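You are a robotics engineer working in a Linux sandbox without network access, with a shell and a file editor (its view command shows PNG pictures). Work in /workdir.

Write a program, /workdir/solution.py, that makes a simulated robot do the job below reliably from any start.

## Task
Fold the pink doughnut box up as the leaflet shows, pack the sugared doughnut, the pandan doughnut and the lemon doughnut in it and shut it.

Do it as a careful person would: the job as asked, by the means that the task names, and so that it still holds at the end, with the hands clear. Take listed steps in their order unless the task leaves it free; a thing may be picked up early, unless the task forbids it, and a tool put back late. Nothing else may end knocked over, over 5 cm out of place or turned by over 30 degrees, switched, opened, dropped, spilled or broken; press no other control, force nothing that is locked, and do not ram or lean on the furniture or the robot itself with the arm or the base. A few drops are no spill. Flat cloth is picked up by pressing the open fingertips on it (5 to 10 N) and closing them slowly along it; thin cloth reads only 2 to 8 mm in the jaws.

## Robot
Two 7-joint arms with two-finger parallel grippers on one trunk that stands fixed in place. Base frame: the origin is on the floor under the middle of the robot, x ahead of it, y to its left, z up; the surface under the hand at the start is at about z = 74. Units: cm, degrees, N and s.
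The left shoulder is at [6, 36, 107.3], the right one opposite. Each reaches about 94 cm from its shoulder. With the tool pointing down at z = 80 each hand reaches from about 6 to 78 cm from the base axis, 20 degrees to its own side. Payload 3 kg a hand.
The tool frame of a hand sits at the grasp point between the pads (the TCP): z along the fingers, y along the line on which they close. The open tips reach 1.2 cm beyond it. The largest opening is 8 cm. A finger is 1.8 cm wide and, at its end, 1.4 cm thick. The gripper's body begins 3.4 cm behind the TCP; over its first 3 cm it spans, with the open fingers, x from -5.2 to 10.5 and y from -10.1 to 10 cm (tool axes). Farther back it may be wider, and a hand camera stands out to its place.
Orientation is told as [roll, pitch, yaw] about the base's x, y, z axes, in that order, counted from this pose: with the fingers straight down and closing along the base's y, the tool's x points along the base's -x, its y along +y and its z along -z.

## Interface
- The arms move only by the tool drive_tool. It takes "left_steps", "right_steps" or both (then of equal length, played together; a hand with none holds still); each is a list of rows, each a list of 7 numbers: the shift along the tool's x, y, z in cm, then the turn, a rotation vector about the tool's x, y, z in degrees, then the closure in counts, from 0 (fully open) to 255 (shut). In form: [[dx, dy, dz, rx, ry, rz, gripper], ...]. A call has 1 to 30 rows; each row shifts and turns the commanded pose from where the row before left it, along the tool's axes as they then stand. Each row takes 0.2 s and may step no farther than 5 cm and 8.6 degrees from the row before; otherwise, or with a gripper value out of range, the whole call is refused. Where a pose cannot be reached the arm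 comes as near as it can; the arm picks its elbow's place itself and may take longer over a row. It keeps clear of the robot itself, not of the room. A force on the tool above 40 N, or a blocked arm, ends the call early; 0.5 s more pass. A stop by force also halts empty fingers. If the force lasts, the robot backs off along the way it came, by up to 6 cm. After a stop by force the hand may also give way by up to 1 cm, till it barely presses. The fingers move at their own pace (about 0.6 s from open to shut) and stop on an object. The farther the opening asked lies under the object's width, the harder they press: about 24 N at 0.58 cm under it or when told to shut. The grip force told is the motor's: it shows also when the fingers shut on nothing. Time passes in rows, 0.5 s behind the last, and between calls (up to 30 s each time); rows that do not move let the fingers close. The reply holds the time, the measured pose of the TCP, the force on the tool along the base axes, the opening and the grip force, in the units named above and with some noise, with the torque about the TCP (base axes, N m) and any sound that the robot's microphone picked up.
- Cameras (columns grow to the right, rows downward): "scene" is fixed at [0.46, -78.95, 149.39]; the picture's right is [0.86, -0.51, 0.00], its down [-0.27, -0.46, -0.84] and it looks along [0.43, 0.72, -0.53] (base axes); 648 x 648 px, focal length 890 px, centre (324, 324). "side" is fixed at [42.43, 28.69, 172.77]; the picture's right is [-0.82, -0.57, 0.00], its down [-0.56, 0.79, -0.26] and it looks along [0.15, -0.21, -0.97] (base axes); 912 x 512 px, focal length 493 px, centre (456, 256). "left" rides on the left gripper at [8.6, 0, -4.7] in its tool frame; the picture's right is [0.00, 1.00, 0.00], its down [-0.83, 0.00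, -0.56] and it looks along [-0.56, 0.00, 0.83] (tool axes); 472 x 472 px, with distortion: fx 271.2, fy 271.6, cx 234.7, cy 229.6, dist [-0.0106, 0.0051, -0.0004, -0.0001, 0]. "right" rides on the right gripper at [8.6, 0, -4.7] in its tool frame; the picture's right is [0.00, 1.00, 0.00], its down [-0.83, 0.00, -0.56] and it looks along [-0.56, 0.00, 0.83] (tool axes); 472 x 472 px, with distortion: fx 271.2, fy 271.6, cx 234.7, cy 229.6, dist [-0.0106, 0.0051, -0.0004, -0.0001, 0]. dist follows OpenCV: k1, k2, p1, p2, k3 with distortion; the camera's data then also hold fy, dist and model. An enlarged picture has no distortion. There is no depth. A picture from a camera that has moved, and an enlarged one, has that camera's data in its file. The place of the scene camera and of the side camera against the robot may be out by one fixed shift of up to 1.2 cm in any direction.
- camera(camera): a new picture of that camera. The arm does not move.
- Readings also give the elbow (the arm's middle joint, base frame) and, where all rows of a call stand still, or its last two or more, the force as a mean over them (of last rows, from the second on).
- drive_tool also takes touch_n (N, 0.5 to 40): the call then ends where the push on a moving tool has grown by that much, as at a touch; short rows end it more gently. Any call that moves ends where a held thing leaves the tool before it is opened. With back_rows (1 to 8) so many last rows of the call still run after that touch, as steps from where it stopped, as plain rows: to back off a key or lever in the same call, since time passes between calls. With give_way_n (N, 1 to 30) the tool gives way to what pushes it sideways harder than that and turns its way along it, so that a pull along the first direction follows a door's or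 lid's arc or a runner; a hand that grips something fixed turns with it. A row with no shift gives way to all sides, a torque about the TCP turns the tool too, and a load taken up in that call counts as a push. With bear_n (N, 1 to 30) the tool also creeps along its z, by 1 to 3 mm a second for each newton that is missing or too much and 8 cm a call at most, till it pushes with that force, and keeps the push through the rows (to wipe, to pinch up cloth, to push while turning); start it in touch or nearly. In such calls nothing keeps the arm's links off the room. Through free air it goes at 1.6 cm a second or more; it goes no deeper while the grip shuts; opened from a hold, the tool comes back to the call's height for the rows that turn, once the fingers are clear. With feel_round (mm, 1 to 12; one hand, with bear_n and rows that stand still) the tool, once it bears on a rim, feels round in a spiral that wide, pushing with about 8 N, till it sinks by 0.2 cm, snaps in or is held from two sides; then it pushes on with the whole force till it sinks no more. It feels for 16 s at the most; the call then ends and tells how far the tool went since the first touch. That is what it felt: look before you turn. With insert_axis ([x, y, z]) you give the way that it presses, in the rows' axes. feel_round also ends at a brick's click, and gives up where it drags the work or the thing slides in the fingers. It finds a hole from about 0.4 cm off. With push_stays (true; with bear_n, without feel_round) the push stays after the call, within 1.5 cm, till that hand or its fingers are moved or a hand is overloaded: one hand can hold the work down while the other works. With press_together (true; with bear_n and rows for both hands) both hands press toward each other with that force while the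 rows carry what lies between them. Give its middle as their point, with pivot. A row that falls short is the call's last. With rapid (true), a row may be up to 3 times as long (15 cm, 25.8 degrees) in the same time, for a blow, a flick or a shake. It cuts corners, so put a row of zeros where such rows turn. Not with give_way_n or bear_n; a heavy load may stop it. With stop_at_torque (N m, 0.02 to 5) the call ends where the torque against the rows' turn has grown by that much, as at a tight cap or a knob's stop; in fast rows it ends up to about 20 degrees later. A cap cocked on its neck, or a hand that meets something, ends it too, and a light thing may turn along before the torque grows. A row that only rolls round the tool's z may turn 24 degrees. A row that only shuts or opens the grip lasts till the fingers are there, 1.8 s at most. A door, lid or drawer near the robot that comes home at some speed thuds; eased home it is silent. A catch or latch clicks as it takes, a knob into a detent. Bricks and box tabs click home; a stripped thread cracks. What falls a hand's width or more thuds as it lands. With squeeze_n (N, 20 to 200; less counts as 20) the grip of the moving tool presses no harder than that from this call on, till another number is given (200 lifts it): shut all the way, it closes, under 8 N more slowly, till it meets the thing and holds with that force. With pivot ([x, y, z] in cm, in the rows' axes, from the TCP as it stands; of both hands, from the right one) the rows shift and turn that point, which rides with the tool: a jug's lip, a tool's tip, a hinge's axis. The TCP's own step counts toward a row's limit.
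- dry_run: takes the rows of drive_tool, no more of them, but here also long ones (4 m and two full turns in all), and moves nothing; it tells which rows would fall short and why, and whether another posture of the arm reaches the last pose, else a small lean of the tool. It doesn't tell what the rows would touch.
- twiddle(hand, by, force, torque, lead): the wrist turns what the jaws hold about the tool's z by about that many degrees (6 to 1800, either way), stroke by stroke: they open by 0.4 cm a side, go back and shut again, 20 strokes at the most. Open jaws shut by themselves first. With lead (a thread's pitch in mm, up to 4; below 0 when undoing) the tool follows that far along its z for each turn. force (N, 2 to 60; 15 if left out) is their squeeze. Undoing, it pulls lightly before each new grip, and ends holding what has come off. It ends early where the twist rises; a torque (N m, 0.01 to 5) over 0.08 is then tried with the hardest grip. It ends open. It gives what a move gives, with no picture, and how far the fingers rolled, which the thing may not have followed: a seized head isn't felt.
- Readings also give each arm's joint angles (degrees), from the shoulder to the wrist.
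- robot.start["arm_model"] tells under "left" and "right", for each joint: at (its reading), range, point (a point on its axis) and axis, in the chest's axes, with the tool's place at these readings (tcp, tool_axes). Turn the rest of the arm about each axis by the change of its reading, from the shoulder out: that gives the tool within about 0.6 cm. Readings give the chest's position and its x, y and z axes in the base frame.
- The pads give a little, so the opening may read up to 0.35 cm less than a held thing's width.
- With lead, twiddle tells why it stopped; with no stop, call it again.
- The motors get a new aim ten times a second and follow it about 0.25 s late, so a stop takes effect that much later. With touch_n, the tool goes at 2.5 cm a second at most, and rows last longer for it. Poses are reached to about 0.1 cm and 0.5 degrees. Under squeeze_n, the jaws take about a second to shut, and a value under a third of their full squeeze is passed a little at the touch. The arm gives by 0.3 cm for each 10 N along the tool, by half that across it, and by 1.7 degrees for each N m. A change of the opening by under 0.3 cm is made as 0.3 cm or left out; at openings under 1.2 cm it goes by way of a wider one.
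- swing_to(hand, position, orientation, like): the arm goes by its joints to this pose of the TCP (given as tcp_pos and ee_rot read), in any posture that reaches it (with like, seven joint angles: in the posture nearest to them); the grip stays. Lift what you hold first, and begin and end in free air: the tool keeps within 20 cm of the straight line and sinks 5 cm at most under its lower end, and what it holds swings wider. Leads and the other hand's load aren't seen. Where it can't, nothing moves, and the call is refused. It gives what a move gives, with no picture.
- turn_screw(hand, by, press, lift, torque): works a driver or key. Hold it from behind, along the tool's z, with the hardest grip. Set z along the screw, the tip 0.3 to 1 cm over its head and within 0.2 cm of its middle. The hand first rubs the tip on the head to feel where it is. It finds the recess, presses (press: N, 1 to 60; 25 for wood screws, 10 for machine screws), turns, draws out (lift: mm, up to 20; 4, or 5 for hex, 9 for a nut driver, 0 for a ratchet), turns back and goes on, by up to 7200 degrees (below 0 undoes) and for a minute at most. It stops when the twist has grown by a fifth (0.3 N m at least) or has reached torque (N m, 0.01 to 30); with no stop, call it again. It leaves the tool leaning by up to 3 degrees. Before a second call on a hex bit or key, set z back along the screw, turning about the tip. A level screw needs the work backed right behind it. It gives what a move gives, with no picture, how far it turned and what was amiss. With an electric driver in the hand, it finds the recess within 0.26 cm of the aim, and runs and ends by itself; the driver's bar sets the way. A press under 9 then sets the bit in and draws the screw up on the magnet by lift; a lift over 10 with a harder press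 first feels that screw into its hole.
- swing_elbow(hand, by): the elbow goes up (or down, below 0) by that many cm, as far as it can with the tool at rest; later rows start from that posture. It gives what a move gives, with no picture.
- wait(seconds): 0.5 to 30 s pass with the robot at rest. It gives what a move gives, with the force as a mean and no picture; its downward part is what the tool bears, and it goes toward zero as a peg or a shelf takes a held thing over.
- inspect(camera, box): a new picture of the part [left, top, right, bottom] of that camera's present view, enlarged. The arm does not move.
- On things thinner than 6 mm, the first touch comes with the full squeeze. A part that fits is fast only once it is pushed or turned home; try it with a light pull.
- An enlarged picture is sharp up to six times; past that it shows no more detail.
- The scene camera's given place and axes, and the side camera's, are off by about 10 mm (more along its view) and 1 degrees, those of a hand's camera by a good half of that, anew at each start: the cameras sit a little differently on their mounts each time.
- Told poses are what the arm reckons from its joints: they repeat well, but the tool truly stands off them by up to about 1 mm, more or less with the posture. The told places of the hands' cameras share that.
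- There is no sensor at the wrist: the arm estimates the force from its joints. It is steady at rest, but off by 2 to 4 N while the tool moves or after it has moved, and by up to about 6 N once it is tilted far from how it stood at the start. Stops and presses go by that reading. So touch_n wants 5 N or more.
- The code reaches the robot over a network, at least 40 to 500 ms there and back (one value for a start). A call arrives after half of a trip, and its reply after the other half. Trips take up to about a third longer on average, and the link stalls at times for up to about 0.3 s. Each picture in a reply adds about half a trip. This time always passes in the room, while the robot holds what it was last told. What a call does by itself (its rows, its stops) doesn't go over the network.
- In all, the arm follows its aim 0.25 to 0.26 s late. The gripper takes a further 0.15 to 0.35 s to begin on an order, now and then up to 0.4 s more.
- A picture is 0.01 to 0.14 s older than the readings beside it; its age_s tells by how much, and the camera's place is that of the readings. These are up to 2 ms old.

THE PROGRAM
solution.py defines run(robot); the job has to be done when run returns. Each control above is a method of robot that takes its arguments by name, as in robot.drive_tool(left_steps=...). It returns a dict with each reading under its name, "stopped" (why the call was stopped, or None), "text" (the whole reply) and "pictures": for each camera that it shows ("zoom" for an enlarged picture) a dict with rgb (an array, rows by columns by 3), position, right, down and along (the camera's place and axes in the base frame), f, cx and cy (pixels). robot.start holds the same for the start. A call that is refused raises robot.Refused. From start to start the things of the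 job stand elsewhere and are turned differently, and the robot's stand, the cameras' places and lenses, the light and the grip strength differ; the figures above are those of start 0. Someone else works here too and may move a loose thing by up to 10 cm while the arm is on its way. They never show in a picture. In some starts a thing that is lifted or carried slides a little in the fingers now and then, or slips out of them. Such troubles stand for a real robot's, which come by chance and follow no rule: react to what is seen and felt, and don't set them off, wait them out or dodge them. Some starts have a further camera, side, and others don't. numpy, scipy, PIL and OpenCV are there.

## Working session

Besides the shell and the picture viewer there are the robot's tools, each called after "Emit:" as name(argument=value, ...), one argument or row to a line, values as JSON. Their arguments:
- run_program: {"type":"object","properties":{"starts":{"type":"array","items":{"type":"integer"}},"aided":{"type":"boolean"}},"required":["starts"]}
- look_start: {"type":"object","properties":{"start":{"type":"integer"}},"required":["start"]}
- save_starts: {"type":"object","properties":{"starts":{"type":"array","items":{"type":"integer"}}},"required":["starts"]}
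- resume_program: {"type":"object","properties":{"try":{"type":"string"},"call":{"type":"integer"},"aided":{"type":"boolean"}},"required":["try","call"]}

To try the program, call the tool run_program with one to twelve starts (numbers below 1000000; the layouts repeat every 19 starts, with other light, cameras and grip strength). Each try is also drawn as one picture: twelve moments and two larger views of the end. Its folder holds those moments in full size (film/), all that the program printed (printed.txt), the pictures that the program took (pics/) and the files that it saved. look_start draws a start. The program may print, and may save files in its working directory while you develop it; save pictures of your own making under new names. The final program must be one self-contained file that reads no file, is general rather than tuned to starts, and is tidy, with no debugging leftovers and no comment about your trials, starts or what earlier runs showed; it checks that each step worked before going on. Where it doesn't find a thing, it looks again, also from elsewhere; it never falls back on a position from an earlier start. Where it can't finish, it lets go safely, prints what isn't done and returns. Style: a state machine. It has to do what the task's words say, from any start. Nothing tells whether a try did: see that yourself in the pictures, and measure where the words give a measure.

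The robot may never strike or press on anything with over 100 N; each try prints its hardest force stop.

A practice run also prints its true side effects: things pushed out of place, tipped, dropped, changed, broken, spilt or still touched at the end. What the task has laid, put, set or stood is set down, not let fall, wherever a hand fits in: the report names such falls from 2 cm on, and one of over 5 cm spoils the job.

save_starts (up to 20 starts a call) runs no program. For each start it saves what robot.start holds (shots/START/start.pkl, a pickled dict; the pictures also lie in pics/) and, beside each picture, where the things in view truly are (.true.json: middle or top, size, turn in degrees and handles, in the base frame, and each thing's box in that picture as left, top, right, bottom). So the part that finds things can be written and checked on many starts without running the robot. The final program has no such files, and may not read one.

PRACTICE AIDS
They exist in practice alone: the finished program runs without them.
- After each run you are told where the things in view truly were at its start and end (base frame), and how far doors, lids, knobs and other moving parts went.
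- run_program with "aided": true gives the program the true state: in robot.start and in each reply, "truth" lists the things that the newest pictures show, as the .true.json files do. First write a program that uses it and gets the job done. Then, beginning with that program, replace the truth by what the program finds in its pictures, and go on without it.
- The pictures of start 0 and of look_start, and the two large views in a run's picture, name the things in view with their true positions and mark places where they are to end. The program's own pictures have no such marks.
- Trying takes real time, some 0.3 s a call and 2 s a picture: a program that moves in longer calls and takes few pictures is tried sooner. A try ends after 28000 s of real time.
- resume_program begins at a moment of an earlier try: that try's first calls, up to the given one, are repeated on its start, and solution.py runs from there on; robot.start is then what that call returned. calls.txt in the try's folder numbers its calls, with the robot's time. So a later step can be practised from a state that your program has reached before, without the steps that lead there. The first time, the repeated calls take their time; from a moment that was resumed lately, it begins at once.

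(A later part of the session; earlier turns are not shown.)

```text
truly, at the end (base frame, cm): pink doughnut box middle [49.8, 20.1, 74.1], turned -90.0 degrees; sugared doughnut middle [51.2, 20.1, 75.4], turned -45.0 degrees; pandan doughnut middle [48.1, 24.3, 75.4], turned -45.0 degrees; lemon doughnut middle [47.8, 16.0, 75.4], turned -45.0 degrees; pink doughnut box left wall top middle [49.8, 30.7, 80.7], turned to 83.0 degrees (shut 90.0, open 0.0); pink doughnut box right wall top middle [49.9, 9.6, 80.7], turned to 82.7 degrees (shut 90.0, open 0.0); pink doughnut box left front ear middle [46.6, 30.6, 77.3], turned to 89.5 degrees (shut 90.0, open 0.0); pink doughnut box left lid wing middle [49.9, 29.9, 78.0], turned to 89.1 degrees (shut 90.0, open 0.0); pink doughnut box left outer wall middle [49.8, 31.0, 77.4], turned to 89.6 degrees (shut 90.0, open 0.0); pink doughnut box right lid wing middle [50.0, 10.5, 78.0], turned to 92.6 degrees (shut 90.0, open 0.0); pink doughnut box left inner wall middle [49.8, 30.3, 77.5], turned to 96.4 degrees (shut 90.0, open 0.0); pink doughnut box right outer wall middle [49.9, 9.3, 77.4], turned to 89.6 degrees (shut 90.0, open 0.0); pink doughnut box right inner wall middle [49.9, 10.0, 77.5], turned to 96.6 degrees (shut 90.0, open 0.0); pink doughnut box left back ear middle [52.9, 30.7, 77.2], turned to 89.5 degrees (shut 90.0, open 0.0); pink doughnut box lid middle [49.9, 20.1, 80.4], turned to 91.2 degrees (shut 90.0, open 0.0); serving board middle [47.8, -15.5, 74.6], turned -46.0 degrees
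truly, parts that move: pink doughnut box back wall turns from 90 (shut) to 0 (open) degrees: -0 at the start, -0 to 146.1 on the way, 91.2 at the end; pink doughnut box lid turns from 90 (shut) to 0 (open) degrees: -0 at the start, -71.7 to 91.2 on the way, 91.2 at the end; pink doughnut box left back ear turns from 90 (shut) to 0 (open) degrees: 0 at the start, -23.6 to 127.1 on the way, 89.5 at the end; pink doughnut box left lid wing turns from 90 (shut) to 0 (open) degrees: 0 at the start, -1.2 to 156.3 on the way, 89.1 at the end; pink doughnut box right back ear turns from 90 (shut) to 0 (open) degrees: 0 at the start, -23.6 to 137.3 on the way, 89.5 at the end; pink doughnut box right lid wing turns from 90 (shut) to 0 (open) degrees: 0 at the start, 0 to 155.1 on the way, 92.6 at the end; pink doughnut box tuck flap turns from 90 (shut) to 0 (open) degrees: -0 at the start, -1.9 to 126.4 on the way, 88.4 at the end; pink doughnut box left outer wall turns from 90 (shut) to 0 (open) degrees: -0 at the start, -0 to 90.4 on the way, 89.6 at the end
raise_front: the panel "front" stands at 2 degrees
side_wall left: the panel "left outer" stands at 48 degrees
The box is folded, packed and shut.

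start 196: the program ran to its end; ended at 1147 s after 432 calls; force stops 1, the hardest at 40 N; side effects: none; picture: runs/080_start196/film.png
truly, at the start (base frame, cm): pink doughnut box middle [51.3, 22.4, 74.1], turned -108.0 degrees; sugared doughnut middle [46.9, -8.8, 76.3], turned -121.0 degrees; pink doughnut box inside top [51.7, 22.3, 74.3], turned -108.0 degrees; pandan doughnut middle [54.5, -13.3, 76.3], turned -121.0 degrees; lemon doughnut middle [62.1, -17.7, 76.3], turned -121.0 degrees; pink doughnut box back wall middle [59.8, 19.7, 74.1], turned to -0.0 degrees (shut 90.0, open 0.0); pink doughnut box left back ear middle [63.7, 32.1, 74.1], turned to 0.0 degrees (shut 90.0, open 0.0); serving board middle [54.5, -13.3, 74.6], turned -121.0 degrees; pink doughnut box left outer wall middle [55.7, 35.8, 74.1], turned to -0.0 degrees (shut 90.0, open 0.0); pink doughnut box lid middle [68.1, 16.9, 74.1], turned to -0.0 degrees (shut 90.0, open 0.0); pink doughnut box left wall top middle [56.8, 39.2, 74.1], turned to 0.0 degrees (shut 90.0, open 0.0); pink doughnut box left lid wing middle [71.8, 28.4, 74.1], turned to 0.0 degrees (shut 90.0, open 0.0); pink doughnut box front wall middle [42.9, 25.2, 74.1], turned to 0.0 degrees (shut 90.0, open 0.0); pink doughnut box left front ear middle [47.0, 37.5, 74.1], turned to -0.0 degrees (shut 90.0, open 0.0); pink doughnut box left inner wall middle [57.9, 42.6, 74.1], turned to 0.0 degrees (shut 90.0, open 0.0); pink doughnut box right back ear middle [55.6, 7.4, 74.1], turned to 0.0 degrees (shut 90.0, open 0.0)
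truly, at the end (base frame, cm): pink doughnut box middle [49.8, 20.3, 74.1], turned -90.0 degrees; sugared doughnut middle [51.2, 20.2, 75.4], turned -120.0 degrees; pandan doughnut middle [47.8, 24.4, 75.4], turned -120.0 degrees; lemon doughnut middle [47.7, 16.1, 75.4], turned -121.0 degrees; pink doughnut box left wall top middle [49.8, 30.8, 80.7], turned to 80.9 degrees (shut 90.0, open 0.0); pink doughnut box right wall top middle [49.8, 9.7, 80.7], turned to 88.2 degrees (shut 90.0, open 0.0); pink doughnut box right front ear middle [46.6, 9.7, 77.3], turned to 89.6 degrees (shut 90.0, open 0.0); pink doughnut box left front ear middle [46.7, 30.8, 77.3], turned to 89.5 degrees (shut 90.0, open 0.0); pink doughnut box right lid wing middle [49.9, 10.7, 78.0], turned to 93.1 degrees (shut 90.0, open 0.0); pink doughnut box left lid wing middle [49.9, 29.9, 78.0], turned to 90.6 degrees (shut 90.0, open 0.0); pink doughnut box right outer wall middle [49.8, 9.4, 77.4], turned to 89.6 degrees (shut 90.0, open 0.0); pink doughnut box left outer wall middle [49.8, 31.1, 77.4], turned to 89.6 degrees (shut 90.0, open 0.0); pink doughnut box left inner wall middle [49.8, 30.4, 77.6], turned to 98.4 degrees (shut 90.0, open 0.0); pink doughnut box right inner wall middle [49.8, 10.1, 77.5], turned to 91.2 degrees (shut 90.0, open 0.0); pink doughnut box right back ear middle [52.9, 9.7, 77.2], turned to 89.5 degrees (shut 90.0, open 0.0); pink doughnut box left back ear middle [52.9, 30.8, 77.2], turned to 89.5 degrees (shut 90.0, open 0.0)
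truly, parts that move: pink doughnut box back wall turns from 90 (shut) to 0 (open) degrees: -0 at the start, -0 to 146.8 on the way, 91.2 at the end; pink doughnut box left back ear turns from 90 (shut) to 0 (open) degrees: 0 at the start, -25.6 to 138.4 on the way, 89.5 at the end; pink doughnut box left outer wall turns from 90 (shut) to 0 (open) degrees: -0 at the start, -0 to 90.4 on the way, 89.6 at the end; pink doughnut box lid turns from 90 (shut) to 0 (open) degrees: -0 at the start, -71.8 to 91.2 on the way, 91.2 at the end; pink doughnut box left wall top turns from 90 (shut) to 0 (open) degrees: 0 at the start, 0 to 98.9 on the way, 80.9 at the end; pink doughnut box left lid wing turns from 90 (shut) to 0 (open) degrees: 0 at the start, -0.2 to 151.8 on the way, 90.6 at the end; pink doughnut box front wall turns from 90 (shut) to 0 (open) degrees: 0 at the start, 0 to 142.5 on the way, 89.2 at the end; pink doughnut box left front ear turns from 90 (shut) to 0 (open) degrees: -0 at the start, -12.8 to 155.2 on the way, 89.5 at the end
The box is folded, packed and shut.

start 197: the program ran to its end; ended at 1182 s after 476 calls; force stops 2, the hardest at 40 N; side effects: none; picture: runs/080_start197/film.png
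truly, at the start (base frame, cm): pink doughnut box middle [53.9, 27.4, 74.1], turned -67.0 degrees; sugared doughnut middle [64.9, -3.0, 76.3], turned 83.0 degrees; pink doughnut box inside top [54.3, 27.5, 74.3], turned -67.0 degrees; pandan doughnut middle [56.1, -2.0, 76.3], turned 83.0 degrees; lemon doughnut middle [47.4, -0.9, 76.3], turned 83.0 degrees; pink doughnut box left front ear middle [40.7, 35.8, 74.1], turned to -0.0 degrees (shut 90.0, open 0.0); pink doughnut box left outer wall middle [48.3, 40.3, 74.1], turned to -0.0 degrees (shut 90.0, open 0.0); pink doughnut box left wall top middle [46.9, 43.6, 74.1], turned to 0.0 degrees (shut 90.0, open 0.0); serving board middle [56.1, -2.0, 74.6], turned 83.0 degrees; pink doughnut box left inner wall middle [45.5, 46.8, 74.1], turned to 0.0 degrees (shut 90.0, open 0.0); pink doughnut box front wall middle [45.7, 23.8, 74.1], turned to 0.0 degrees (shut 90.0, open 0.0); pink doughnut box left back ear middle [56.8, 42.8, 74.1], turned to 0.0 degrees (shut 90.0, open 0.0); pink doughnut box right front ear middle [51.0, 11.9, 74.1], turned to -0.0 degrees (shut 90.0, open 0.0); pink doughnut box right inner wall middle [62.3, 7.9, 74.1], turned to 0.0 degrees (shut 90.0, open 0.0); pink doughnut box right wall top middle [60.9, 11.1, 74.1], turned to 0.0 degrees (shut 90.0, open 0.0); pink doughnut box back wall middle [62.1, 30.9, 74.1], turned to -0.0 degrees (shut 90.0, open 0.0)
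truly, at the end (base frame, cm): pink doughnut box middle [49.4, 22.3, 74.1], turned -88.0 degrees; sugared doughnut middle [50.8, 22.2, 75.4], turned 83.0 degrees; pink doughnut box inside top [49.8, 22.3, 74.3], turned -88.0 degrees; pandan doughnut middle [47.4, 26.4, 75.4], turned 44.0 degrees; lemon doughnut middle [47.6, 18.0, 75.4], turned 44.0 degrees; pink doughnut box left wall top middle [49.1, 32.8, 80.7], turned to 87.5 degrees (shut 90.0, open 0.0); pink doughnut box right wall top middle [49.8, 11.8, 80.7], turned to 82.7 degrees (shut 90.0, open 0.0); pink doughnut box left lid wing middle [49.3, 31.9, 78.0], turned to 91.9 degrees (shut 90.0, open 0.0); pink doughnut box left front ear middle [46.0, 32.7, 77.3], turned to 89.5 degrees (shut 90.0, open 0.0); pink doughnut box left outer wall middle [49.1, 33.1, 77.4], turned to 89.6 degrees (shut 90.0, open 0.0); pink doughnut box right front ear middle [46.6, 11.7, 77.3], turned to 89.5 degrees (shut 90.0, open 0.0); pink doughnut box right lid wing middle [49.8, 12.7, 78.0], turned to 91.7 degrees (shut 90.0, open 0.0); pink doughnut box left inner wall middle [49.1, 32.4, 77.5], turned to 91.9 degrees (shut 90.0, open 0.0); pink doughnut box right outer wall middle [49.8, 11.4, 77.4], turned to 89.6 degrees (shut 90.0, open 0.0); pink doughnut box right inner wall middle [49.7, 12.1, 77.5], turned to 96.6 degrees (shut 90.0, open 0.0); pink doughnut box left back ear middle [52.2, 32.9, 77.2], turned to 89.5 degrees (shut 90.0, open 0.0)
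truly, parts that move: pink doughnut box left front ear turns from 90 (shut) to 0 (open) degrees: -0 at the start, -11.8 to 157.5 on the way, 89.5 at the end; pink doughnut box left outer wall turns from 90 (shut) to 0 (open) degrees: -0 at the start, -0 to 90.4 on the way, 89.6 at the end; pink doughnut box left wall top turns from 90 (shut) to 0 (open) degrees: 0 at the start, 0 to 95.4 on the way, 87.5 at the end; pink doughnut box left inner wall turns from 90 (shut) to 0 (open) degrees: 0 at the start, 0 to 110.6 on the way, 91.9 at the end; pink doughnut box front wall turns from 90 (shut) to 0 (open) degrees: 0 at the start, 0 to 141.1 on the way, 89.2 at the end; pink doughnut box left back ear turns from 90 (shut) to 0 (open) degrees: 0 at the start, -26.6 to 141.6 on the way, 89.5 at the end; pink doughnut box right front ear turns from 90 (shut) to 0 (open) degrees: -0 at the start, -11.8 to 158.6 on the way, 89.5 at the end; pink doughnut box right inner wall turns from 90 (shut) to 0 (open) degrees: 0 at the start, 0 to 108.1 on the way, 96.6 at the end
The box is folded, packed and shut.

start 198: the program ran to its end; ended at 1170 s after 465 calls; force stops 1, the hardest at 40 N; side effects: none; picture: runs/080_start198/film.png
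truly, at the start (base frame, cm): pink doughnut box middle [47.8, 19.6, 74.1], turned -115.0 degrees; sugared doughnut middle [36.5, -15.0, 76.3], turned -118.0 degrees; pink doughnut box inside top [48.2, 19.4, 74.3], turned -115.0 degrees; pandan doughnut middle [44.3, -19.1, 76.3], turned -118.0 degrees; lemon doughnut middle [52.1, -23.2, 76.3], turned -118.0 degrees; pink doughnut box back wall middle [56.0, 15.9, 74.1], turned to -0.0 degrees (shut 90.0, open 0.0); pink doughnut box lid middle [63.9, 12.2, 74.1], turned to -0.0 degrees (shut 90.0, open 0.0); pink doughnut box left back ear middle [61.2, 27.7, 74.1], turned to 0.0 degrees (shut 90.0, open 0.0); serving board middle [44.3, -19.1, 74.6], turned -118.0 degrees; yellow t-shirt middle [72.0, -42.1, 77.6], its own corners (two of the hem, then the upper outer ends) [[80.0, -42.2, 74.2], [72.8, -43.2, 74.2], [67.3, -32.9, 74.1], [77.5, -50.5, 74.1]], the middle of its top edge [63.7, -40.8, 74.5], 19% lying open; pink doughnut box right back ear middle [50.4, 4.1, 74.1], turned to 0.0 degrees (shut 90.0, open 0.0); pink doughnut box left outer wall middle [53.7, 32.4, 74.1], turned to -0.0 degrees (shut 90.0, open 0.0); pink doughnut box left lid wing middle [68.9, 23.2, 74.1], turned to 0.0 degrees (shut 90.0, open 0.0); pink doughnut box front wall middle [39.8, 23.3, 74.1], turned to 0.0 degrees (shut 90.0, open 0.0); pink doughnut box right lid wing middle [58.9, 1.2, 74.1], turned to 0.0 degrees (shut 90.0, open 0.0); pink doughnut box right outer wall middle [42.0, 6.7, 74.1], turned to -0.0 degrees (shut 90.0, open 0.0)
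truly, at the end (base frame, cm): pink doughnut box middle [49.5, 20.4, 74.1], turned -88.0 degrees; sugared doughnut middle [51.2, 20.5, 75.4], turned -115.0 degrees; pink doughnut box inside top [49.9, 20.4, 74.3], turned -88.0 degrees; pandan doughnut middle [47.4, 24.7, 75.4], turned -116.0 degrees; lemon doughnut middle [47.5, 16.3, 75.4], turned -115.0 degrees; pink doughnut box left wall top middle [49.2, 30.9, 80.7], turned to 81.4 degrees (shut 90.0, open 0.0); pink doughnut box right wall top middle [49.8, 9.9, 80.7], turned to 88.6 degrees (shut 90.0, open 0.0); pink doughnut box left lid wing middle [49.3, 30.1, 78.1], turned to 90.9 degrees (shut 90.0, open 0.0); pink doughnut box left front ear middle [46.0, 30.8, 77.3], turned to 89.5 degrees (shut 90.0, open 0.0); pink doughnut box right front ear middle [46.6, 9.8, 77.3], turned to 89.6 degrees (shut 90.0, open 0.0); pink doughnut box right lid wing middle [49.8, 10.9, 78.1], turned to 94.2 degrees (shut 90.0, open 0.0); pink doughnut box left outer wall middle [49.2, 31.3, 77.4], turned to 89.6 degrees (shut 90.0, open 0.0); pink doughnut box left inner wall middle [49.2, 30.6, 77.6], turned to 97.9 degrees (shut 90.0, open 0.0); pink doughnut box right outer wall middle [49.8, 9.6, 77.4], turned to 89.6 degrees (shut 90.0, open 0.0); pink doughnut box right inner wall middle [49.8, 10.3, 77.5], turned to 90.8 degrees (shut 90.0, open 0.0); pink doughnut box left back ear middle [52.3, 31.0, 77.2], turned to 89.5 degrees (shut 90.0, open 0.0)
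truly, parts that move: pink doughnut box back wall turns from 90 (shut) to 0 (open) degrees: -0 at the start, -0 to 146.4 on the way, 91.2 at the end; pink doughnut box lid turns from 90 (shut) to 0 (open) degrees: -0 at the start, -70.2 to 90.3 on the way, 90.2 at the end; pink doughnut box left back ear turns from 90 (shut) to 0 (open) degrees: 0 at the start, -24.5 to 130 on the way, 89.5 at the end; pink doughnut box right back ear turns from 90 (shut) to 0 (open) degrees: 0 at the start, -24.5 to 138.9 on the way, 89.5 at the end; pink doughnut box left outer wall turns from 90 (shut) to 0 (open) degrees: -0 at the start, -0 to 90.4 on the way, 89.6 at the end; pink doughnut box left lid wing turns from 90 (shut) to 0 (open) degrees: 0 at the start, -0.4 to 152.1 on the way, 90.9 at the end; pink doughnut box front wall turns from 90 (shut) to 0 (open) degrees: 0 at the start, -0.1 to 140.3 on the way, 89.2 at the end; pink doughnut box right lid wing turns from 90 (shut) to 0 (open) degrees: 0 at the start, 0 to 157.5 on the way, 94.2 at the end
raise_front: the panel "front" stands at -0 degrees
The box is folded, packed and shut.

start 199: the program ran to its end; ended at 1235 s after 503 calls; force stops 5, the hardest at 40 N; side effects: none; picture: runs/080_start199/film.png
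truly, at the start (base frame, cm): pink doughnut box middle [59.2, 24.7, 74.1], turned -126.0 degrees; sugared doughnut middle [70.5, -20.0, 76.3], turned 60.0 degrees; pink doughnut box inside top [59.5, 24.5, 74.3], turned -126.0 degrees; pandan doughnut middle [62.9, -15.5, 76.3], turned 60.0 degrees; lemon doughnut middle [55.3, -11.1, 76.3], turned 60.0 degrees; serving board middle [62.9, -15.5, 74.6], turned 60.0 degrees; pink doughnut box left outer wall middle [67.5, 36.1, 74.1], turned to -0.0 degrees (shut 90.0, open 0.0); pink doughnut box left front ear middle [59.7, 40.4, 74.1], turned to -0.0 degrees (shut 90.0, open 0.0); pink doughnut box left wall top middle [69.6, 39.0, 74.1], turned to 0.0 degrees (shut 90.0, open 0.0); pink doughnut box front wall middle [52.0, 29.9, 74.1], turned to 0.0 degrees (shut 90.0, open 0.0); pink doughnut box left back ear middle [73.9, 30.1, 74.1], turned to 0.0 degrees (shut 90.0, open 0.0); pink doughnut box left inner wall middle [71.6, 41.9, 74.1], turned to 0.0 degrees (shut 90.0, open 0.0); pink doughnut box back wall middle [66.4, 19.5, 74.1], turned to -0.0 degrees (shut 90.0, open 0.0); pink doughnut box left lid wing middle [80.6, 24.2, 74.1], turned to 0.0 degrees (shut 90.0, open 0.0); pink doughnut box right front ear middle [44.5, 19.3, 74.1], turned to -0.0 degrees (shut 90.0, open 0.0); pink doughnut box right outer wall middle [50.9, 13.3, 74.1], turned to -0.0 degrees (shut 90.0, open 0.0)
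truly, at the end (base frame, cm): pink doughnut box middle [49.9, 20.1, 74.1], turned -90.0 degrees; sugared doughnut middle [51.4, 19.9, 75.4], turned 60.0 degrees; pink doughnut box inside top [50.3, 20.1, 74.3], turned -90.0 degrees; pandan doughnut middle [47.9, 24.2, 75.4], turned 61.0 degrees; lemon doughnut middle [48.0, 15.8, 75.4], turned 60.0 degrees; pink doughnut box left wall top middle [49.8, 30.6, 80.7], turned to 83.2 degrees (shut 90.0, open 0.0); pink doughnut box right wall top middle [50.0, 9.6, 80.7], turned to 85.0 degrees (shut 90.0, open 0.0); pink doughnut box left front ear middle [46.6, 30.6, 77.3], turned to 89.5 degrees (shut 90.0, open 0.0); pink doughnut box left lid wing middle [49.9, 29.7, 78.0], turned to 91.5 degrees (shut 90.0, open 0.0); pink doughnut box right front ear middle [46.8, 9.6, 77.3], turned to 89.7 degrees (shut 90.0, open 0.0); pink doughnut box left outer wall middle [49.8, 30.9, 77.4], turned to 89.6 degrees (shut 90.0, open 0.0); pink doughnut box right lid wing middle [50.1, 10.5, 78.0], turned to 92.7 degrees (shut 90.0, open 0.0); pink doughnut box left inner wall middle [49.8, 30.2, 77.5], turned to 96.1 degrees (shut 90.0, open 0.0); pink doughnut box right outer wall middle [50.0, 9.2, 77.4], turned to 89.6 degrees (shut 90.0, open 0.0); pink doughnut box right inner wall middle [50.0, 10.0, 77.5], turned to 94.4 degrees (shut 90.0, open 0.0); pink doughnut box left back ear middle [52.9, 30.6, 77.2], turned to 89.5 degrees (shut 90.0, open 0.0)
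truly, parts that move: pink doughnut box left outer wall turns from 90 (shut) to 0 (open) degrees: -0 at the start, -0 to 90.4 on the way, 89.6 at the end; pink doughnut box left front ear turns from 90 (shut) to 0 (open) degrees: -0 at the start, -9.2 to 158.7 on the way, 89.5 at the end; pink doughnut box left wall top turns from 90 (shut) to 0 (open) degrees: 0 at the start, 0 to 97.9 on the way, 83.2 at the end; pink doughnut box front wall turns from 90 (shut) to 0 (open) degrees: 0 at the start, 0 to 140.7 on the way, 89.2 at the end; pink doughnut box left back ear turns from 90 (shut) to 0 (open) degrees: 0 at the start, -24.5 to 140.4 on the way, 89.5 at the end; pink doughnut box left inner wall turns from 90 (shut) to 0 (open) degrees: 0 at the start, 0 to 102.1 on the way, 96.1 at the end; pink doughnut box back wall turns from 90 (shut) to 0 (open) degrees: -0 at the start, -0 to 146.4 on the way, 91.2 at the end; pink doughnut box left lid wing turns from 90 (shut) to 0 (open) degrees: 0 at the start, 0 to 153 on the way, 91.5 at the end
raise_front: the panel "front" stands at 1 degrees
raise_front: the panel "front" stands at 0 degrees
The box is folded, packed and shut.

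start 200: the program ran to its end; ended at 1228 s after 428 calls; force stops 0; side effects: none; picture: runs/080_start200/film.png
truly, at the start (base frame, cm): pink doughnut box middle [54.4, 26.0, 74.1], turned -108.0 degrees; sugared doughnut middle [68.9, -17.8, 76.3], turned 68.0 degrees; pink doughnut box inside top [54.8, 25.9, 74.3], turned -108.0 degrees; pandan doughnut middle [60.7, -14.5, 76.3], turned 68.0 degrees; lemon doughnut middle [52.5, -11.3, 76.3], turned 68.0 degrees; serving board middle [60.7, -14.5, 74.6], turned 68.0 degrees; pink doughnut box front wall middle [46.0, 28.8, 74.1], turned to 0.0 degrees (shut 90.0, open 0.0); pink doughnut box back wall middle [62.9, 23.3, 74.1], turned to -0.0 degrees (shut 90.0, open 0.0); pink doughnut box left outer wall middle [58.8, 39.4, 74.1], turned to -0.0 degrees (shut 90.0, open 0.0); pink doughnut box left front ear middle [50.1, 41.1, 74.1], turned to -0.0 degrees (shut 90.0, open 0.0); pink doughnut box left back ear middle [66.8, 35.7, 74.1], turned to 0.0 degrees (shut 90.0, open 0.0); pink doughnut box left wall top middle [59.9, 42.8, 74.1], turned to 0.0 degrees (shut 90.0, open 0.0); pink doughnut box right front ear middle [42.0, 16.4, 74.1], turned to -0.0 degrees (shut 90.0, open 0.0); pink doughnut box right outer wall middle [50.0, 12.6, 74.1], turned to -0.0 degrees (shut 90.0, open 0.0); pink doughnut box right back ear middle [58.7, 11.0, 74.1], turned to 0.0 degrees (shut 90.0, open 0.0); pink doughnut box left inner wall middle [61.0, 46.2, 74.1], turned to 0.0 degrees (shut 90.0, open 0.0)
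truly, at the end (base frame, cm): pink doughnut box middle [50.0, 20.1, 74.1], turned -90.0 degrees; sugared doughnut middle [51.4, 19.8, 75.4], turned 69.0 degrees; pink doughnut box inside top [50.4, 20.1, 74.3], turned -90.0 degrees; pandan doughnut middle [48.2, 24.1, 75.4], turned 68.0 degrees; lemon doughnut middle [48.0, 15.8, 75.4], turned 69.0 degrees; pink doughnut box left wall top middle [50.0, 30.6, 80.7], turned to 80.8 degrees (shut 90.0, open 0.0); pink doughnut box right wall top middle [49.9, 9.6, 80.7], turned to 81.3 degrees (shut 90.0, open 0.0); pink doughnut box left front ear middle [46.8, 30.6, 77.3], turned to 89.5 degrees (shut 90.0, open 0.0); pink doughnut box left lid wing middle [50.1, 29.6, 78.0], turned to 93.9 degrees (shut 90.0, open 0.0); pink doughnut box right front ear middle [46.7, 9.6, 77.3], turned to 89.5 degrees (shut 90.0, open 0.0); pink doughnut box right lid wing middle [50.0, 10.5, 78.0], turned to 92.3 degrees (shut 90.0, open 0.0); pink doughnut box left outer wall middle [50.0, 30.9, 77.4], turned to 89.6 degrees (shut 90.0, open 0.0); pink doughnut box left inner wall middle [50.0, 30.2, 77.6], turned to 98.5 degrees (shut 90.0, open 0.0); pink doughnut box right outer wall middle [49.9, 9.2, 77.4], turned to 89.6 degrees (shut 90.0, open 0.0); pink doughnut box right inner wall middle [49.9, 9.9, 77.6], turned to 98.0 degrees (shut 90.0, open 0.0); pink doughnut box left back ear middle [53.1, 30.6, 77.2], turned to 89.5 degrees (shut 90.0, open 0.0)
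truly, parts that move: pink doughnut box front wall turns from 90 (shut) to 0 (open) degrees: 0 at the start, 0 to 144.9 on the way, 89.2 at the end; pink doughnut box back wall turns from 90 (shut) to 0 (open) degrees: -0 at the start, -0 to 146.8 on the way, 91.2 at the end; pink doughnut box left outer wall turns from 90 (shut) to 0 (open) degrees: -0 at the start, -0 to 90.4 on the way, 89.6 at the end; pink doughnut box left front ear turns from 90 (shut) to 0 (open) degrees: -0 at the start, -19.5 to 160.5 on the way, 89.5 at the end; pink doughnut box left back ear turns from 90 (shut) to 0 (open) degrees: 0 at the start, -25.5 to 136.5 on the way, 89.5 at the end; pink doughnut box left wall top turns from 90 (shut) to 0 (open) degrees: 0 at the start, 0 to 98.2 on the way, 80.8 at the end; pink doughnut box right front ear turns from 90 (shut) to 0 (open) degrees: -0 at the start, -19.5 to 154.7 on the way, 89.5 at the end; pink doughnut box right outer wall turns from 90 (shut) to 0 (open) degrees: -0 at the start, -1.4 to 90.4 on the way, 89.6 at the end
The box is folded, packed and shut.

start 203: the program ran to its end; ended at 1183 s after 444 calls; force stops 0; side effects: none; picture: runs/080_start203/film.png
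truly, at the start (base frame, cm): pink doughnut box middle [43.2, 23.0, 74.1], turned -99.0 degrees; sugared doughnut middle [35.0, -21.2, 76.3], turned -118.0 degrees; pink doughnut box inside top [43.6, 23.0, 74.3], turned -99.0 degrees; pandan doughnut middle [42.8, -25.3, 76.3], turned -118.0 degrees; lemon doughnut middle [50.6, -29.3, 76.3], turned -118.0 degrees; pink doughnut box left lid wing middle [62.6, 32.1, 74.1], turned to 0.0 degrees (shut 90.0, open 0.0); pink doughnut box left back ear middle [54.0, 34.5, 74.1], turned to 0.0 degrees (shut 90.0, open 0.0); pink doughnut box lid middle [60.7, 20.2, 74.1], turned to -0.0 degrees (shut 90.0, open 0.0); pink doughnut box back wall middle [52.0, 21.6, 74.1], turned to -0.0 degrees (shut 90.0, open 0.0); pink doughnut box tuck flap middle [68.9, 18.8, 74.1], turned to -0.0 degrees (shut 90.0, open 0.0); serving board middle [42.8, -25.3, 74.6], turned -118.0 degrees; pink doughnut box left outer wall middle [45.5, 37.0, 74.1], turned to -0.0 degrees (shut 90.0, open 0.0); pink doughnut box left wall top middle [46.1, 40.5, 74.1], turned to 0.0 degrees (shut 90.0, open 0.0); pink doughnut box left inner wall middle [46.7, 44.0, 74.1], turned to 0.0 degrees (shut 90.0, open 0.0); pink doughnut box right lid wing middle [58.7, 8.2, 74.1], turned to 0.0 degrees (shut 90.0, open 0.0); leaflet middle [87.6, 21.4, 87.3], turned -89.0 degrees
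truly, at the end (base frame, cm): pink doughnut box middle [50.0, 20.2, 74.1], turned -91.0 degrees; sugared doughnut middle [51.6, 20.2, 75.4], turned -117.0 degrees; pink doughnut box inside top [50.4, 20.2, 74.3], turned -91.0 degrees; pandan doughnut middle [48.1, 24.5, 75.4], turned -118.0 degrees; pink doughnut box right wall top middle [49.9, 9.7, 80.7], turned to 82.9 degrees (shut 90.0, open 0.0); pink doughnut box left wall top middle [50.1, 30.8, 80.7], turned to 80.6 degrees (shut 90.0, open 0.0); pink doughnut box left front ear middle [47.0, 30.8, 77.3], turned to 89.5 degrees (shut 90.0, open 0.0); pink doughnut box right front ear middle [46.7, 9.8, 77.3], turned to 89.5 degrees (shut 90.0, open 0.0); pink doughnut box right lid wing middle [50.0, 10.6, 78.0], turned to 92.6 degrees (shut 90.0, open 0.0); pink doughnut box left lid wing middle [50.2, 29.8, 78.0], turned to 92.4 degrees (shut 90.0, open 0.0); pink doughnut box right outer wall middle [49.9, 9.4, 77.4], turned to 89.6 degrees (shut 90.0, open 0.0); pink doughnut box left outer wall middle [50.1, 31.1, 77.4], turned to 89.6 degrees (shut 90.0, open 0.0); pink doughnut box left inner wall middle [50.1, 30.4, 77.6], turned to 98.7 degrees (shut 90.0, open 0.0); pink doughnut box right inner wall middle [49.9, 10.1, 77.5], turned to 96.4 degrees (shut 90.0, open 0.0); pink doughnut box right back ear middle [53.0, 9.7, 77.2], turned to 89.5 degrees (shut 90.0, open 0.0); pink doughnut box left back ear middle [53.2, 30.7, 77.2], turned to 89.5 degrees (shut 90.0, open 0.0)
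truly, parts that move: pink doughnut box left lid wing turns from 90 (shut) to 0 (open) degrees: 0 at the start, -0.1 to 154.6 on the way, 92.4 at the end; pink doughnut box left back ear turns from 90 (shut) to 0 (open) degrees: 0 at the start, -25 to 127.4 on the way, 89.5 at the end; pink doughnut box lid turns from 90 (shut) to 0 (open) degrees: -0 at the start, -70.3 to 91.2 on the way, 91.2 at the end; pink doughnut box back wall turns from 90 (shut) to 0 (open) degrees: -0 at the start, -0 to 146.6 on the way, 91.2 at the end; pink doughnut box tuck flap turns from 90 (shut) to 0 (open) degrees: -0 at the start, -1.6 to 126.2 on the way, 88.5 at the end; pink doughnut box left outer wall turns from 90 (shut) to 0 (open) degrees: -0 at the start, -0 to 90.4 on the way, 89.6 at the end; pink doughnut box left wall top turns from 90 (shut) to 0 (open) degrees: 0 at the start, 0 to 99 on the way, 80.6 at the end; pink doughnut box left inner wall turns from 90 (shut) to 0 (open) degrees: 0 at the start, 0 to 110 on the way, 98.7 at the end
pack pandan: the pandan doughnut is not in the box
The box is folded, packed and shut.

start 204: the program ran to its end; ended at 1233 s after 459 calls; force stops 1, the hardest at 40 N; side effects: none; picture: runs/080_start204/film.png
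truly, at the start (base frame, cm): pink doughnut box middle [47.8, 14.0, 74.1], turned -30.0 degrees; sugared doughnut middle [40.4, -28.7, 76.3], turned -26.0 degrees; pink doughnut box inside top [48.0, 14.3, 74.3], turned -30.0 degrees; pandan doughnut middle [44.2, -20.8, 76.3], turned -26.0 degrees; lemon doughnut middle [48.1, -12.9, 76.3], turned -26.0 degrees; pink doughnut box right back ear middle [63.4, 15.0, 74.1], turned to 0.0 degrees (shut 90.0, open 0.0); pink doughnut box right lid wing middle [67.2, 23.1, 74.1], turned to 0.0 degrees (shut 90.0, open 0.0); pink doughnut box right outer wall middle [60.0, 6.9, 74.1], turned to -0.0 degrees (shut 90.0, open 0.0); serving board middle [44.2, -20.8, 74.6], turned -26.0 degrees; pink doughnut box right wall top middle [63.1, 5.1, 74.1], turned to 0.0 degrees (shut 90.0, open 0.0); pink doughnut box right inner wall middle [66.1, 3.3, 74.1], turned to 0.0 degrees (shut 90.0, open 0.0); pink doughnut box back wall middle [52.3, 21.7, 74.1], turned to -0.0 degrees (shut 90.0, open 0.0); pink doughnut box lid middle [56.7, 29.2, 74.1], turned to -0.0 degrees (shut 90.0, open 0.0); leaflet middle [92.3, 20.6, 87.3], turned -86.0 degrees; pink doughnut box right front ear middle [54.6, -0.1, 74.1], turned to -0.0 degrees (shut 90.0, open 0.0); pink doughnut box tuck flap middle [61.0, 36.5, 74.1], turned to -0.0 degrees (shut 90.0, open 0.0)
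truly, at the end (base frame, cm): pink doughnut box middle [50.5, 22.8, 74.1], turned -89.0 degrees; pandan doughnut middle [48.7, 26.8, 75.4], turned -27.0 degrees; lemon doughnut middle [48.5, 18.5, 75.4], turned -28.0 degrees; pink doughnut box left wall top middle [50.3, 33.4, 80.7], turned to 82.4 degrees (shut 90.0, open 0.0); pink doughnut box right wall top middle [50.8, 12.3, 80.7], turned to 82.5 degrees (shut 90.0, open 0.0); pink doughnut box left lid wing middle [50.5, 32.4, 78.0], turned to 94.1 degrees (shut 90.0, open 0.0); pink doughnut box left front ear middle [47.1, 33.3, 77.3], turned to 89.5 degrees (shut 90.0, open 0.0); pink doughnut box left outer wall middle [50.3, 33.7, 77.4], turned to 89.6 degrees (shut 90.0, open 0.0); pink doughnut box left inner wall middle [50.3, 33.0, 77.5], turned to 96.9 degrees (shut 90.0, open 0.0); pink doughnut box right front ear middle [47.6, 12.3, 77.3], turned to 89.5 degrees (shut 90.0, open 0.0); pink doughnut box right lid wing middle [50.9, 13.2, 78.0], turned to 92.4 degrees (shut 90.0, open 0.0); pink doughnut box right outer wall middle [50.8, 12.0, 77.4], turned to 89.6 degrees (shut 90.0, open 0.0); pink doughnut box right inner wall middle [50.8, 12.7, 77.5], turned to 96.8 degrees (shut 90.0, open 0.0); pink doughnut box left back ear middle [53.4, 33.4, 77.2], turned to 89.5 degrees (shut 90.0, open 0.0); pink doughnut box lid middle [50.6, 22.8, 80.4], turned to 91.2 degrees (shut 90.0, open 0.0); pink doughnut box front wall middle [44.9, 22.7, 77.4], turned to 89.2 degrees (shut 90.0, open 0.0)
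truly, parts that move: pink doughnut box right back ear turns from 90 (shut) to 0 (open) degrees: 0 at the start, -26.5 to 126.3 on the way, 89.5 at the end; pink doughnut box right lid wing turns from 90 (shut) to 0 (open) degrees: 0 at the start, 0 to 154.7 on the way, 92.4 at the end; pink doughnut box right outer wall turns from 90 (shut) to 0 (open) degrees: -0 at the start, -1 to 90.4 on the way, 89.6 at the end; pink doughnut box right wall top turns from 90 (shut) to 0 (open) degrees: 0 at the start, -0.6 to 99.4 on the way, 82.5 at the end; pink doughnut box right inner wall turns from 90 (shut) to 0 (open) degrees: 0 at the start, 0 to 109.6 on the way, 96.8 at the end; pink doughnut box back wall turns from 90 (shut) to 0 (open) degrees: -0 at the start, -0 to 147.1 on the way, 91.2 at the end; pink doughnut box lid turns from 90 (shut) to 0 (open) degrees: -0 at the start, -70.8 to 91.2 on the way, 91.2 at the end; pink doughnut box right front ear turns from 90 (shut) to 0 (open) degrees: -0 at the start, -21.9 to 152.1 on the way, 89.5 at the end
side_wall right: stopped in row 2 (right hand): the force on the tool passed its limit at 40 N (the readings are from after the stop); the commanded pose is now the measured one
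The box is folded, packed and shut.

start 205: the program ran to its end; ended at 1180 s after 473 calls; force stops 4, the hardest at 40 N; side effects: none; picture: runs/080_start205/film.png
truly, at the start (base frame, cm): pink doughnut box middle [48.1, 13.5, 74.1], turned -71.0 degrees; sugared doughnut middle [54.5, -24.4, 76.3], turned -102.0 degrees; pink doughnut box inside top [48.5, 13.7, 74.3], turned -71.0 degrees; pandan doughnut middle [63.1, -26.2, 76.3], turned -102.0 degrees; lemon doughnut middle [71.7, -28.0, 76.3], turned -102.0 degrees; serving board middle [63.1, -26.2, 74.6], turned -102.0 degrees; pink doughnut box lid middle [64.8, 19.3, 74.1], turned to -0.0 degrees (shut 90.0, open 0.0); pink doughnut box back wall middle [56.5, 16.5, 74.1], turned to -0.0 degrees (shut 90.0, open 0.0); pink doughnut box right inner wall middle [55.1, -6.5, 74.1], turned to 0.0 degrees (shut 90.0, open 0.0); pink doughnut box right lid wing middle [68.8, 7.9, 74.1], turned to 0.0 degrees (shut 90.0, open 0.0); pink doughnut box right back ear middle [60.7, 4.1, 74.1], turned to 0.0 degrees (shut 90.0, open 0.0); pink doughnut box tuck flap middle [72.7, 22.1, 74.1], turned to -0.0 degrees (shut 90.0, open 0.0); pink doughnut box right wall top middle [53.9, -3.2, 74.1], turned to 0.0 degrees (shut 90.0, open 0.0); pink doughnut box right front ear middle [44.1, -1.6, 74.1], turned to -0.0 degrees (shut 90.0, open 0.0); pink doughnut box left lid wing middle [60.8, 30.8, 74.1], turned to 0.0 degrees (shut 90.0, open 0.0); pink doughnut box left back ear middle [52.1, 28.7, 74.1], turned to 0.0 degrees (shut 90.0, open 0.0)
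truly, at the end (base frame, cm): pink doughnut box middle [50.2, 19.7, 74.1], turned -91.0 degrees; sugared doughnut middle [51.8, 19.6, 75.4], turned -103.0 degrees; pink doughnut box inside top [50.6, 19.7, 74.3], turned -91.0 degrees; pandan doughnut middle [48.5, 23.7, 75.4], turned -105.0 degrees; lemon doughnut middle [48.2, 15.3, 75.4], turned -104.0 degrees; pink doughnut box left wall top middle [50.4, 30.2, 80.7], turned to 81.7 degrees (shut 90.0, open 0.0); pink doughnut box right wall top middle [50.1, 9.2, 80.7], turned to 84.2 degrees (shut 90.0, open 0.0); pink doughnut box left front ear middle [47.2, 30.3, 77.3], turned to 89.5 degrees (shut 90.0, open 0.0); pink doughnut box left lid wing middle [50.5, 29.4, 78.0], turned to 91.2 degrees (shut 90.0, open 0.0); pink doughnut box right lid wing middle [50.2, 10.0, 78.0], turned to 90.0 degrees (shut 90.0, open 0.0); pink doughnut box right front ear middle [46.9, 9.3, 77.3], turned to 89.6 degrees (shut 90.0, open 0.0); pink doughnut box left outer wall middle [50.4, 30.6, 77.4], turned to 89.6 degrees (shut 90.0, open 0.0); pink doughnut box right outer wall middle [50.1, 8.9, 77.4], turned to 89.6 degrees (shut 90.0, open 0.0); pink doughnut box left inner wall middle [50.4, 29.9, 77.6], turned to 97.6 degrees (shut 90.0, open 0.0); pink doughnut box right inner wall middle [50.1, 9.6, 77.5], turned to 95.2 degrees (shut 90.0, open 0.0); pink doughnut box right back ear middle [53.2, 9.2, 77.2], turned to 89.5 degrees (shut 90.0, open 0.0)
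truly, parts that move: pink doughnut box lid turns from 90 (shut) to 0 (open) degrees: -0 at the start, -70.3 to 91.2 on the way, 91.2 at the end; pink doughnut box back wall turns from 90 (shut) to 0 (open) degrees: -0 at the start, -0 to 147.9 on the way, 91.2 at the end; pink doughnut box right inner wall turns from 90 (shut) to 0 (open) degrees: 0 at the start, 0 to 108.5 on the way, 95.2 at the end; pink doughnut box right lid wing turns from 90 (shut) to 0 (open) degrees: 0 at the start, 0 to 150.8 on the way, 90 at the end; pink doughnut box right back ear turns from 90 (shut) to 0 (open) degrees: 0 at the start, -27.8 to 134.9 on the way, 89.5 at the end; pink doughnut box tuck flap turns from 90 (shut) to 0 (open) degrees: -0 at the start, -1.7 to 126.1 on the way, 88.4 at the end; pink doughnut box right wall top turns from 90 (shut) to 0 (open) degrees: 0 at the start, -0.7 to 99.1 on the way, 84.2 at the end; pink doughnut box right front ear turns from 90 (shut) to 0 (open) degrees: -0 at the start, -10.9 to 156.6 on the way, 89.6 at the end
raise_front: the panel "front" stands at 1 degrees
raise_front: the panel "front" stands at 2 degrees
The box is folded, packed and shut.

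start 208: the program ran to its end; ended at 1129 s after 432 calls; force stops 0; side effects: none; picture: runs/080_start208/film.png
truly, at the start (base frame, cm): pink doughnut box middle [50.6, 24.2, 74.1], turned -56.0 degrees; sugared doughnut middle [51.1, -20.0, 76.3], turned -26.0 degrees; pink doughnut box inside top [50.9, 24.4, 74.3], turned -56.0 degrees; pandan doughnut middle [54.9, -12.1, 76.3], turned -26.0 degrees; lemon doughnut middle [58.7, -4.1, 76.3], turned -26.0 degrees; serving board middle [54.9, -12.1, 74.6], turned -26.0 degrees; pink doughnut box back wall middle [58.0, 29.2, 74.1], turned to -0.0 degrees (shut 90.0, open 0.0); pink doughnut box left outer wall middle [42.8, 35.9, 74.1], turned to -0.0 degrees (shut 90.0, open 0.0); pink doughnut box front wall middle [43.2, 19.3, 74.1], turned to 0.0 degrees (shut 90.0, open 0.0); pink doughnut box left back ear middle [50.7, 39.9, 74.1], turned to 0.0 degrees (shut 90.0, open 0.0); pink doughnut box left front ear middle [36.1, 30.1, 74.1], turned to -0.0 degrees (shut 90.0, open 0.0); pink doughnut box left wall top middle [40.8, 38.9, 74.1], turned to 0.0 degrees (shut 90.0, open 0.0); pink doughnut box lid middle [65.3, 34.0, 74.1], turned to -0.0 degrees (shut 90.0, open 0.0); pink doughnut box left inner wall middle [38.8, 41.8, 74.1], turned to 0.0 degrees (shut 90.0, open 0.0); pink doughnut box left lid wing middle [58.5, 44.1, 74.1], turned to 0.0 degrees (shut 90.0, open 0.0); pink doughnut box right inner wall middle [62.4, 6.6, 74.1], turned to 0.0 degrees (shut 90.0, open 0.0)
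truly, at the end (base frame, cm): pink doughnut box middle [49.8, 20.4, 74.1], turned -89.0 degrees; sugared doughnut middle [51.0, 20.3, 75.4], turned -25.0 degrees; pink doughnut box inside top [50.2, 20.4, 74.3], turned -89.0 degrees; pink doughnut box left wall top middle [49.6, 30.9, 80.7], turned to 81.6 degrees (shut 90.0, open 0.0); pink doughnut box right wall top middle [50.0, 9.8, 80.7], turned to 82.6 degrees (shut 90.0, open 0.0); pink doughnut box left lid wing middle [49.7, 30.0, 78.0], turned to 92.1 degrees (shut 90.0, open 0.0); pink doughnut box left front ear middle [46.4, 30.8, 77.3], turned to 89.5 degrees (shut 90.0, open 0.0); pink doughnut box right front ear middle [46.8, 9.8, 77.3], turned to 89.5 degrees (shut 90.0, open 0.0); pink doughnut box left outer wall middle [49.5, 31.2, 77.4], turned to 89.6 degrees (shut 90.0, open 0.0); pink doughnut box right lid wing middle [50.1, 10.7, 78.0], turned to 91.2 degrees (shut 90.0, open 0.0); pink doughnut box left inner wall middle [49.6, 30.5, 77.6], turned to 97.7 degrees (shut 90.0, open 0.0); pink doughnut box right outer wall middle [50.0, 9.5, 77.4], turned to 89.6 degrees (shut 90.0, open 0.0); pink doughnut box right inner wall middle [50.0, 10.2, 77.5], turned to 96.7 degrees (shut 90.0, open 0.0); pink doughnut box left back ear middle [52.6, 30.9, 77.2], turned to 89.5 degrees (shut 90.0, open 0.0); pink doughnut box right back ear middle [53.1, 9.9, 77.2], turned to 89.5 degrees (shut 90.0, open 0.0); pink doughnut box lid middle [49.8, 20.4, 80.4], turned to 90.9 degrees (shut 90.0, open 0.0)
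truly, parts that move: pink doughnut box back wall turns from 90 (shut) to 0 (open) degrees: -0 at the start, -0 to 146.3 on the way, 91.2 at the end; pink doughnut box left outer wall turns from 90 (shut) to 0 (open) degrees: -0 at the start, -0 to 90.4 on the way, 89.6 at the end; pink doughnut box front wall turns from 90 (shut) to 0 (open) degrees: 0 at the start, 0 to 141 on the way, 89.2 at the end; pink doughnut box left back ear turns from 90 (shut) to 0 (open) degrees: 0 at the start, -24.1 to 137.9 on the way, 89.5 at the end; pink doughnut box left front ear turns from 90 (shut) to 0 (open) degrees: -0 at the start, -12.7 to 158.7 on the way, 89.5 at the end; pink doughnut box left wall top turns from 90 (shut) to 0 (open) degrees: 0 at the start, 0 to 97.8 on the way, 81.6 at the end; pink doughnut box lid turns from 90 (shut) to 0 (open) degrees: -0 at the start, -71.2 to 91 on the way, 90.9 at the end; pink doughnut box left inner wall turns from 90 (shut) to 0 (open) degrees: 0 at the start, 0 to 111 on the way, 97.7 at the end
The box is folded, packed and shut.
```

```bash
cd /workdir && cp -r src src_080 && for d in runs/080_start*; do echo "== $d"; grep -E "PRINT|^   !" $d/log.txt | sed -E 's/\(the readings are.*//; s/; the commanded pose.*//' | cut -c1-150 | grep -v "held thing" ; done; ls runs/080_start190 runs/080_start190/film
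```

```text
== runs/080_start190
   ! 35 stopped in row 8 (right hand): the force on the tool passed its limit at 40 N 
   ! 37 stopped in row 6 (right hand): the force on the tool passed its limit at 40 N 
PRINT raise_front: the panel "front" stands at -1 degrees
   ! 69 stopped in row 5 (right hand): the force on the tool passed its limit at 40 N 
PRINT raise_front: the panel "front" stands at 0 degrees
   ! 332 heard: click, click
PRINT pack pandan: the pandan doughnut has slipped out of the fingers
PRINT The box is folded, packed and shut.
== runs/080_start192
   ! 37 stopped in row 5 (left hand): the force on the tool passed its limit at 40 N 
PRINT raise_front: the panel "front" stands at 1 degrees
   ! 60 stopped in row 5 (right hand): the force on the tool passed its limit at 40 N 
   ! 64 stopped in row 3 (right hand): the force on the tool passed its limit at 40 N 
   ! 72 stopped in row 1 (left hand): the force on the tool passed its limit at 40 N 
   ! 298 heard: click, click
   ! 350 heard: click, click
PRINT The box is folded, packed and shut.
== runs/080_start195
   ! 34 stopped in row 5 (left hand): the force on the tool passed its limit at 40 N 
PRINT raise_front: the panel "front" stands at 2 degrees
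PRINT side_wall left: the panel "left outer" stands at 48 degrees
   ! 344 heard: click, click
   ! 398 heard: click, click
PRINT The box is folded, packed and shut.
== runs/080_start196
   ! 34 stopped in row 1 (left hand): the force on the tool passed its limit at 40 N 
   ! 218 heard: click, click
   ! 271 heard: click, click
PRINT The box is folded, packed and shut.
== runs/080_start197
   ! 34 stopped in row 1 (left hand): the force on the tool passed its limit at 40 N 
   ! 52 stopped in row 2 (left hand): the force on the tool passed its limit at 40 N 
   ! 261 heard: click, click
PRINT The box is folded, packed and shut.
== runs/080_start198
   ! 35 stopped in row 6 (left hand): the force on the tool passed its limit at 40 N 
PRINT raise_front: the panel "front" stands at -0 degrees
   ! 328 heard: click, click
PRINT The box is folded, packed and shut.
== runs/080_start199
   ! 28 stopped in row 3 (left hand): the force on the tool passed its limit at 40 N 
   ! 36 stopped in row 5 (right hand): the force on the tool passed its limit at 40 N 
PRINT raise_front: the panel "front" stands at 1 degrees
   ! 65 stopped in row 1 (left hand): the force on the tool passed its limit at 40 N 
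   ! 70 stopped in row 5 (right hand): the force on the tool passed its limit at 40 N 
PRINT raise_front: the panel "front" stands at 0 degrees
   ! 245 stopped in row 5 (left hand): the force on the tool passed its limit at 40 N 
   ! 284 heard: click, click
   ! 342 heard: click, click
PRINT The box is folded, packed and shut.
== runs/080_start200
   ! 212 heard: click, click
   ! 266 heard: click, click
PRINT The box is folded, packed and shut.
== runs/080_start203
   ! 242 heard: click, click
   ! 294 heard: click, click
PRINT pack pandan: the pandan doughnut is not in the box
PRINT The box is folded, packed and shut.
== runs/080_start204
   ! 214 heard: click, click
   ! 293 stopped in row 2 (right hand): the force on the tool passed its limit at 40 N 
PRINT side_wall right: stopped in row 2 (right hand): the force on the tool passed its limit at 40 N 
   ! 323 heard: click, click
PRINT The box is folded, packed and shut.
== runs/080_start205
   ! 32 stopped in row 4 (left hand): the force on the tool passed its limit at 40 N 
PRINT raise_front: the panel "front" stands at 1 degrees
   ! 65 stopped in row 4 (left hand): the force on the tool passed its limit at 40 N 
PRINT raise_front: the panel "front" stands at 2 degrees
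   ! 92 stopped in row 1 (right hand): the force on the tool passed its limit at 40 N 
   ! 279 heard: click, click
   ! 335 heard: click, click
   ! 460 stopped in row 21 (right hand): the force on the tool passed its limit at 40 N 
PRINT The box is folded, packed and shut.
== runs/080_start208
   ! 214 heard: click, click
   ! 270 heard: click, click
PRINT The box is folded, packed and shut.
runs/080_start190:
calls.txt
film
film.png
log.txt
pics
printed.txt
shots.pkl
solution.py

runs/080_start190/film:
00_0s.png
01_39s.png
02_76s.png
03_115s.png
04_161s.png
05_274s.png
06_357s.png
07_547s.png
08_760s.png
09_957s.png
10_1125s.png
11_1284s.png
```

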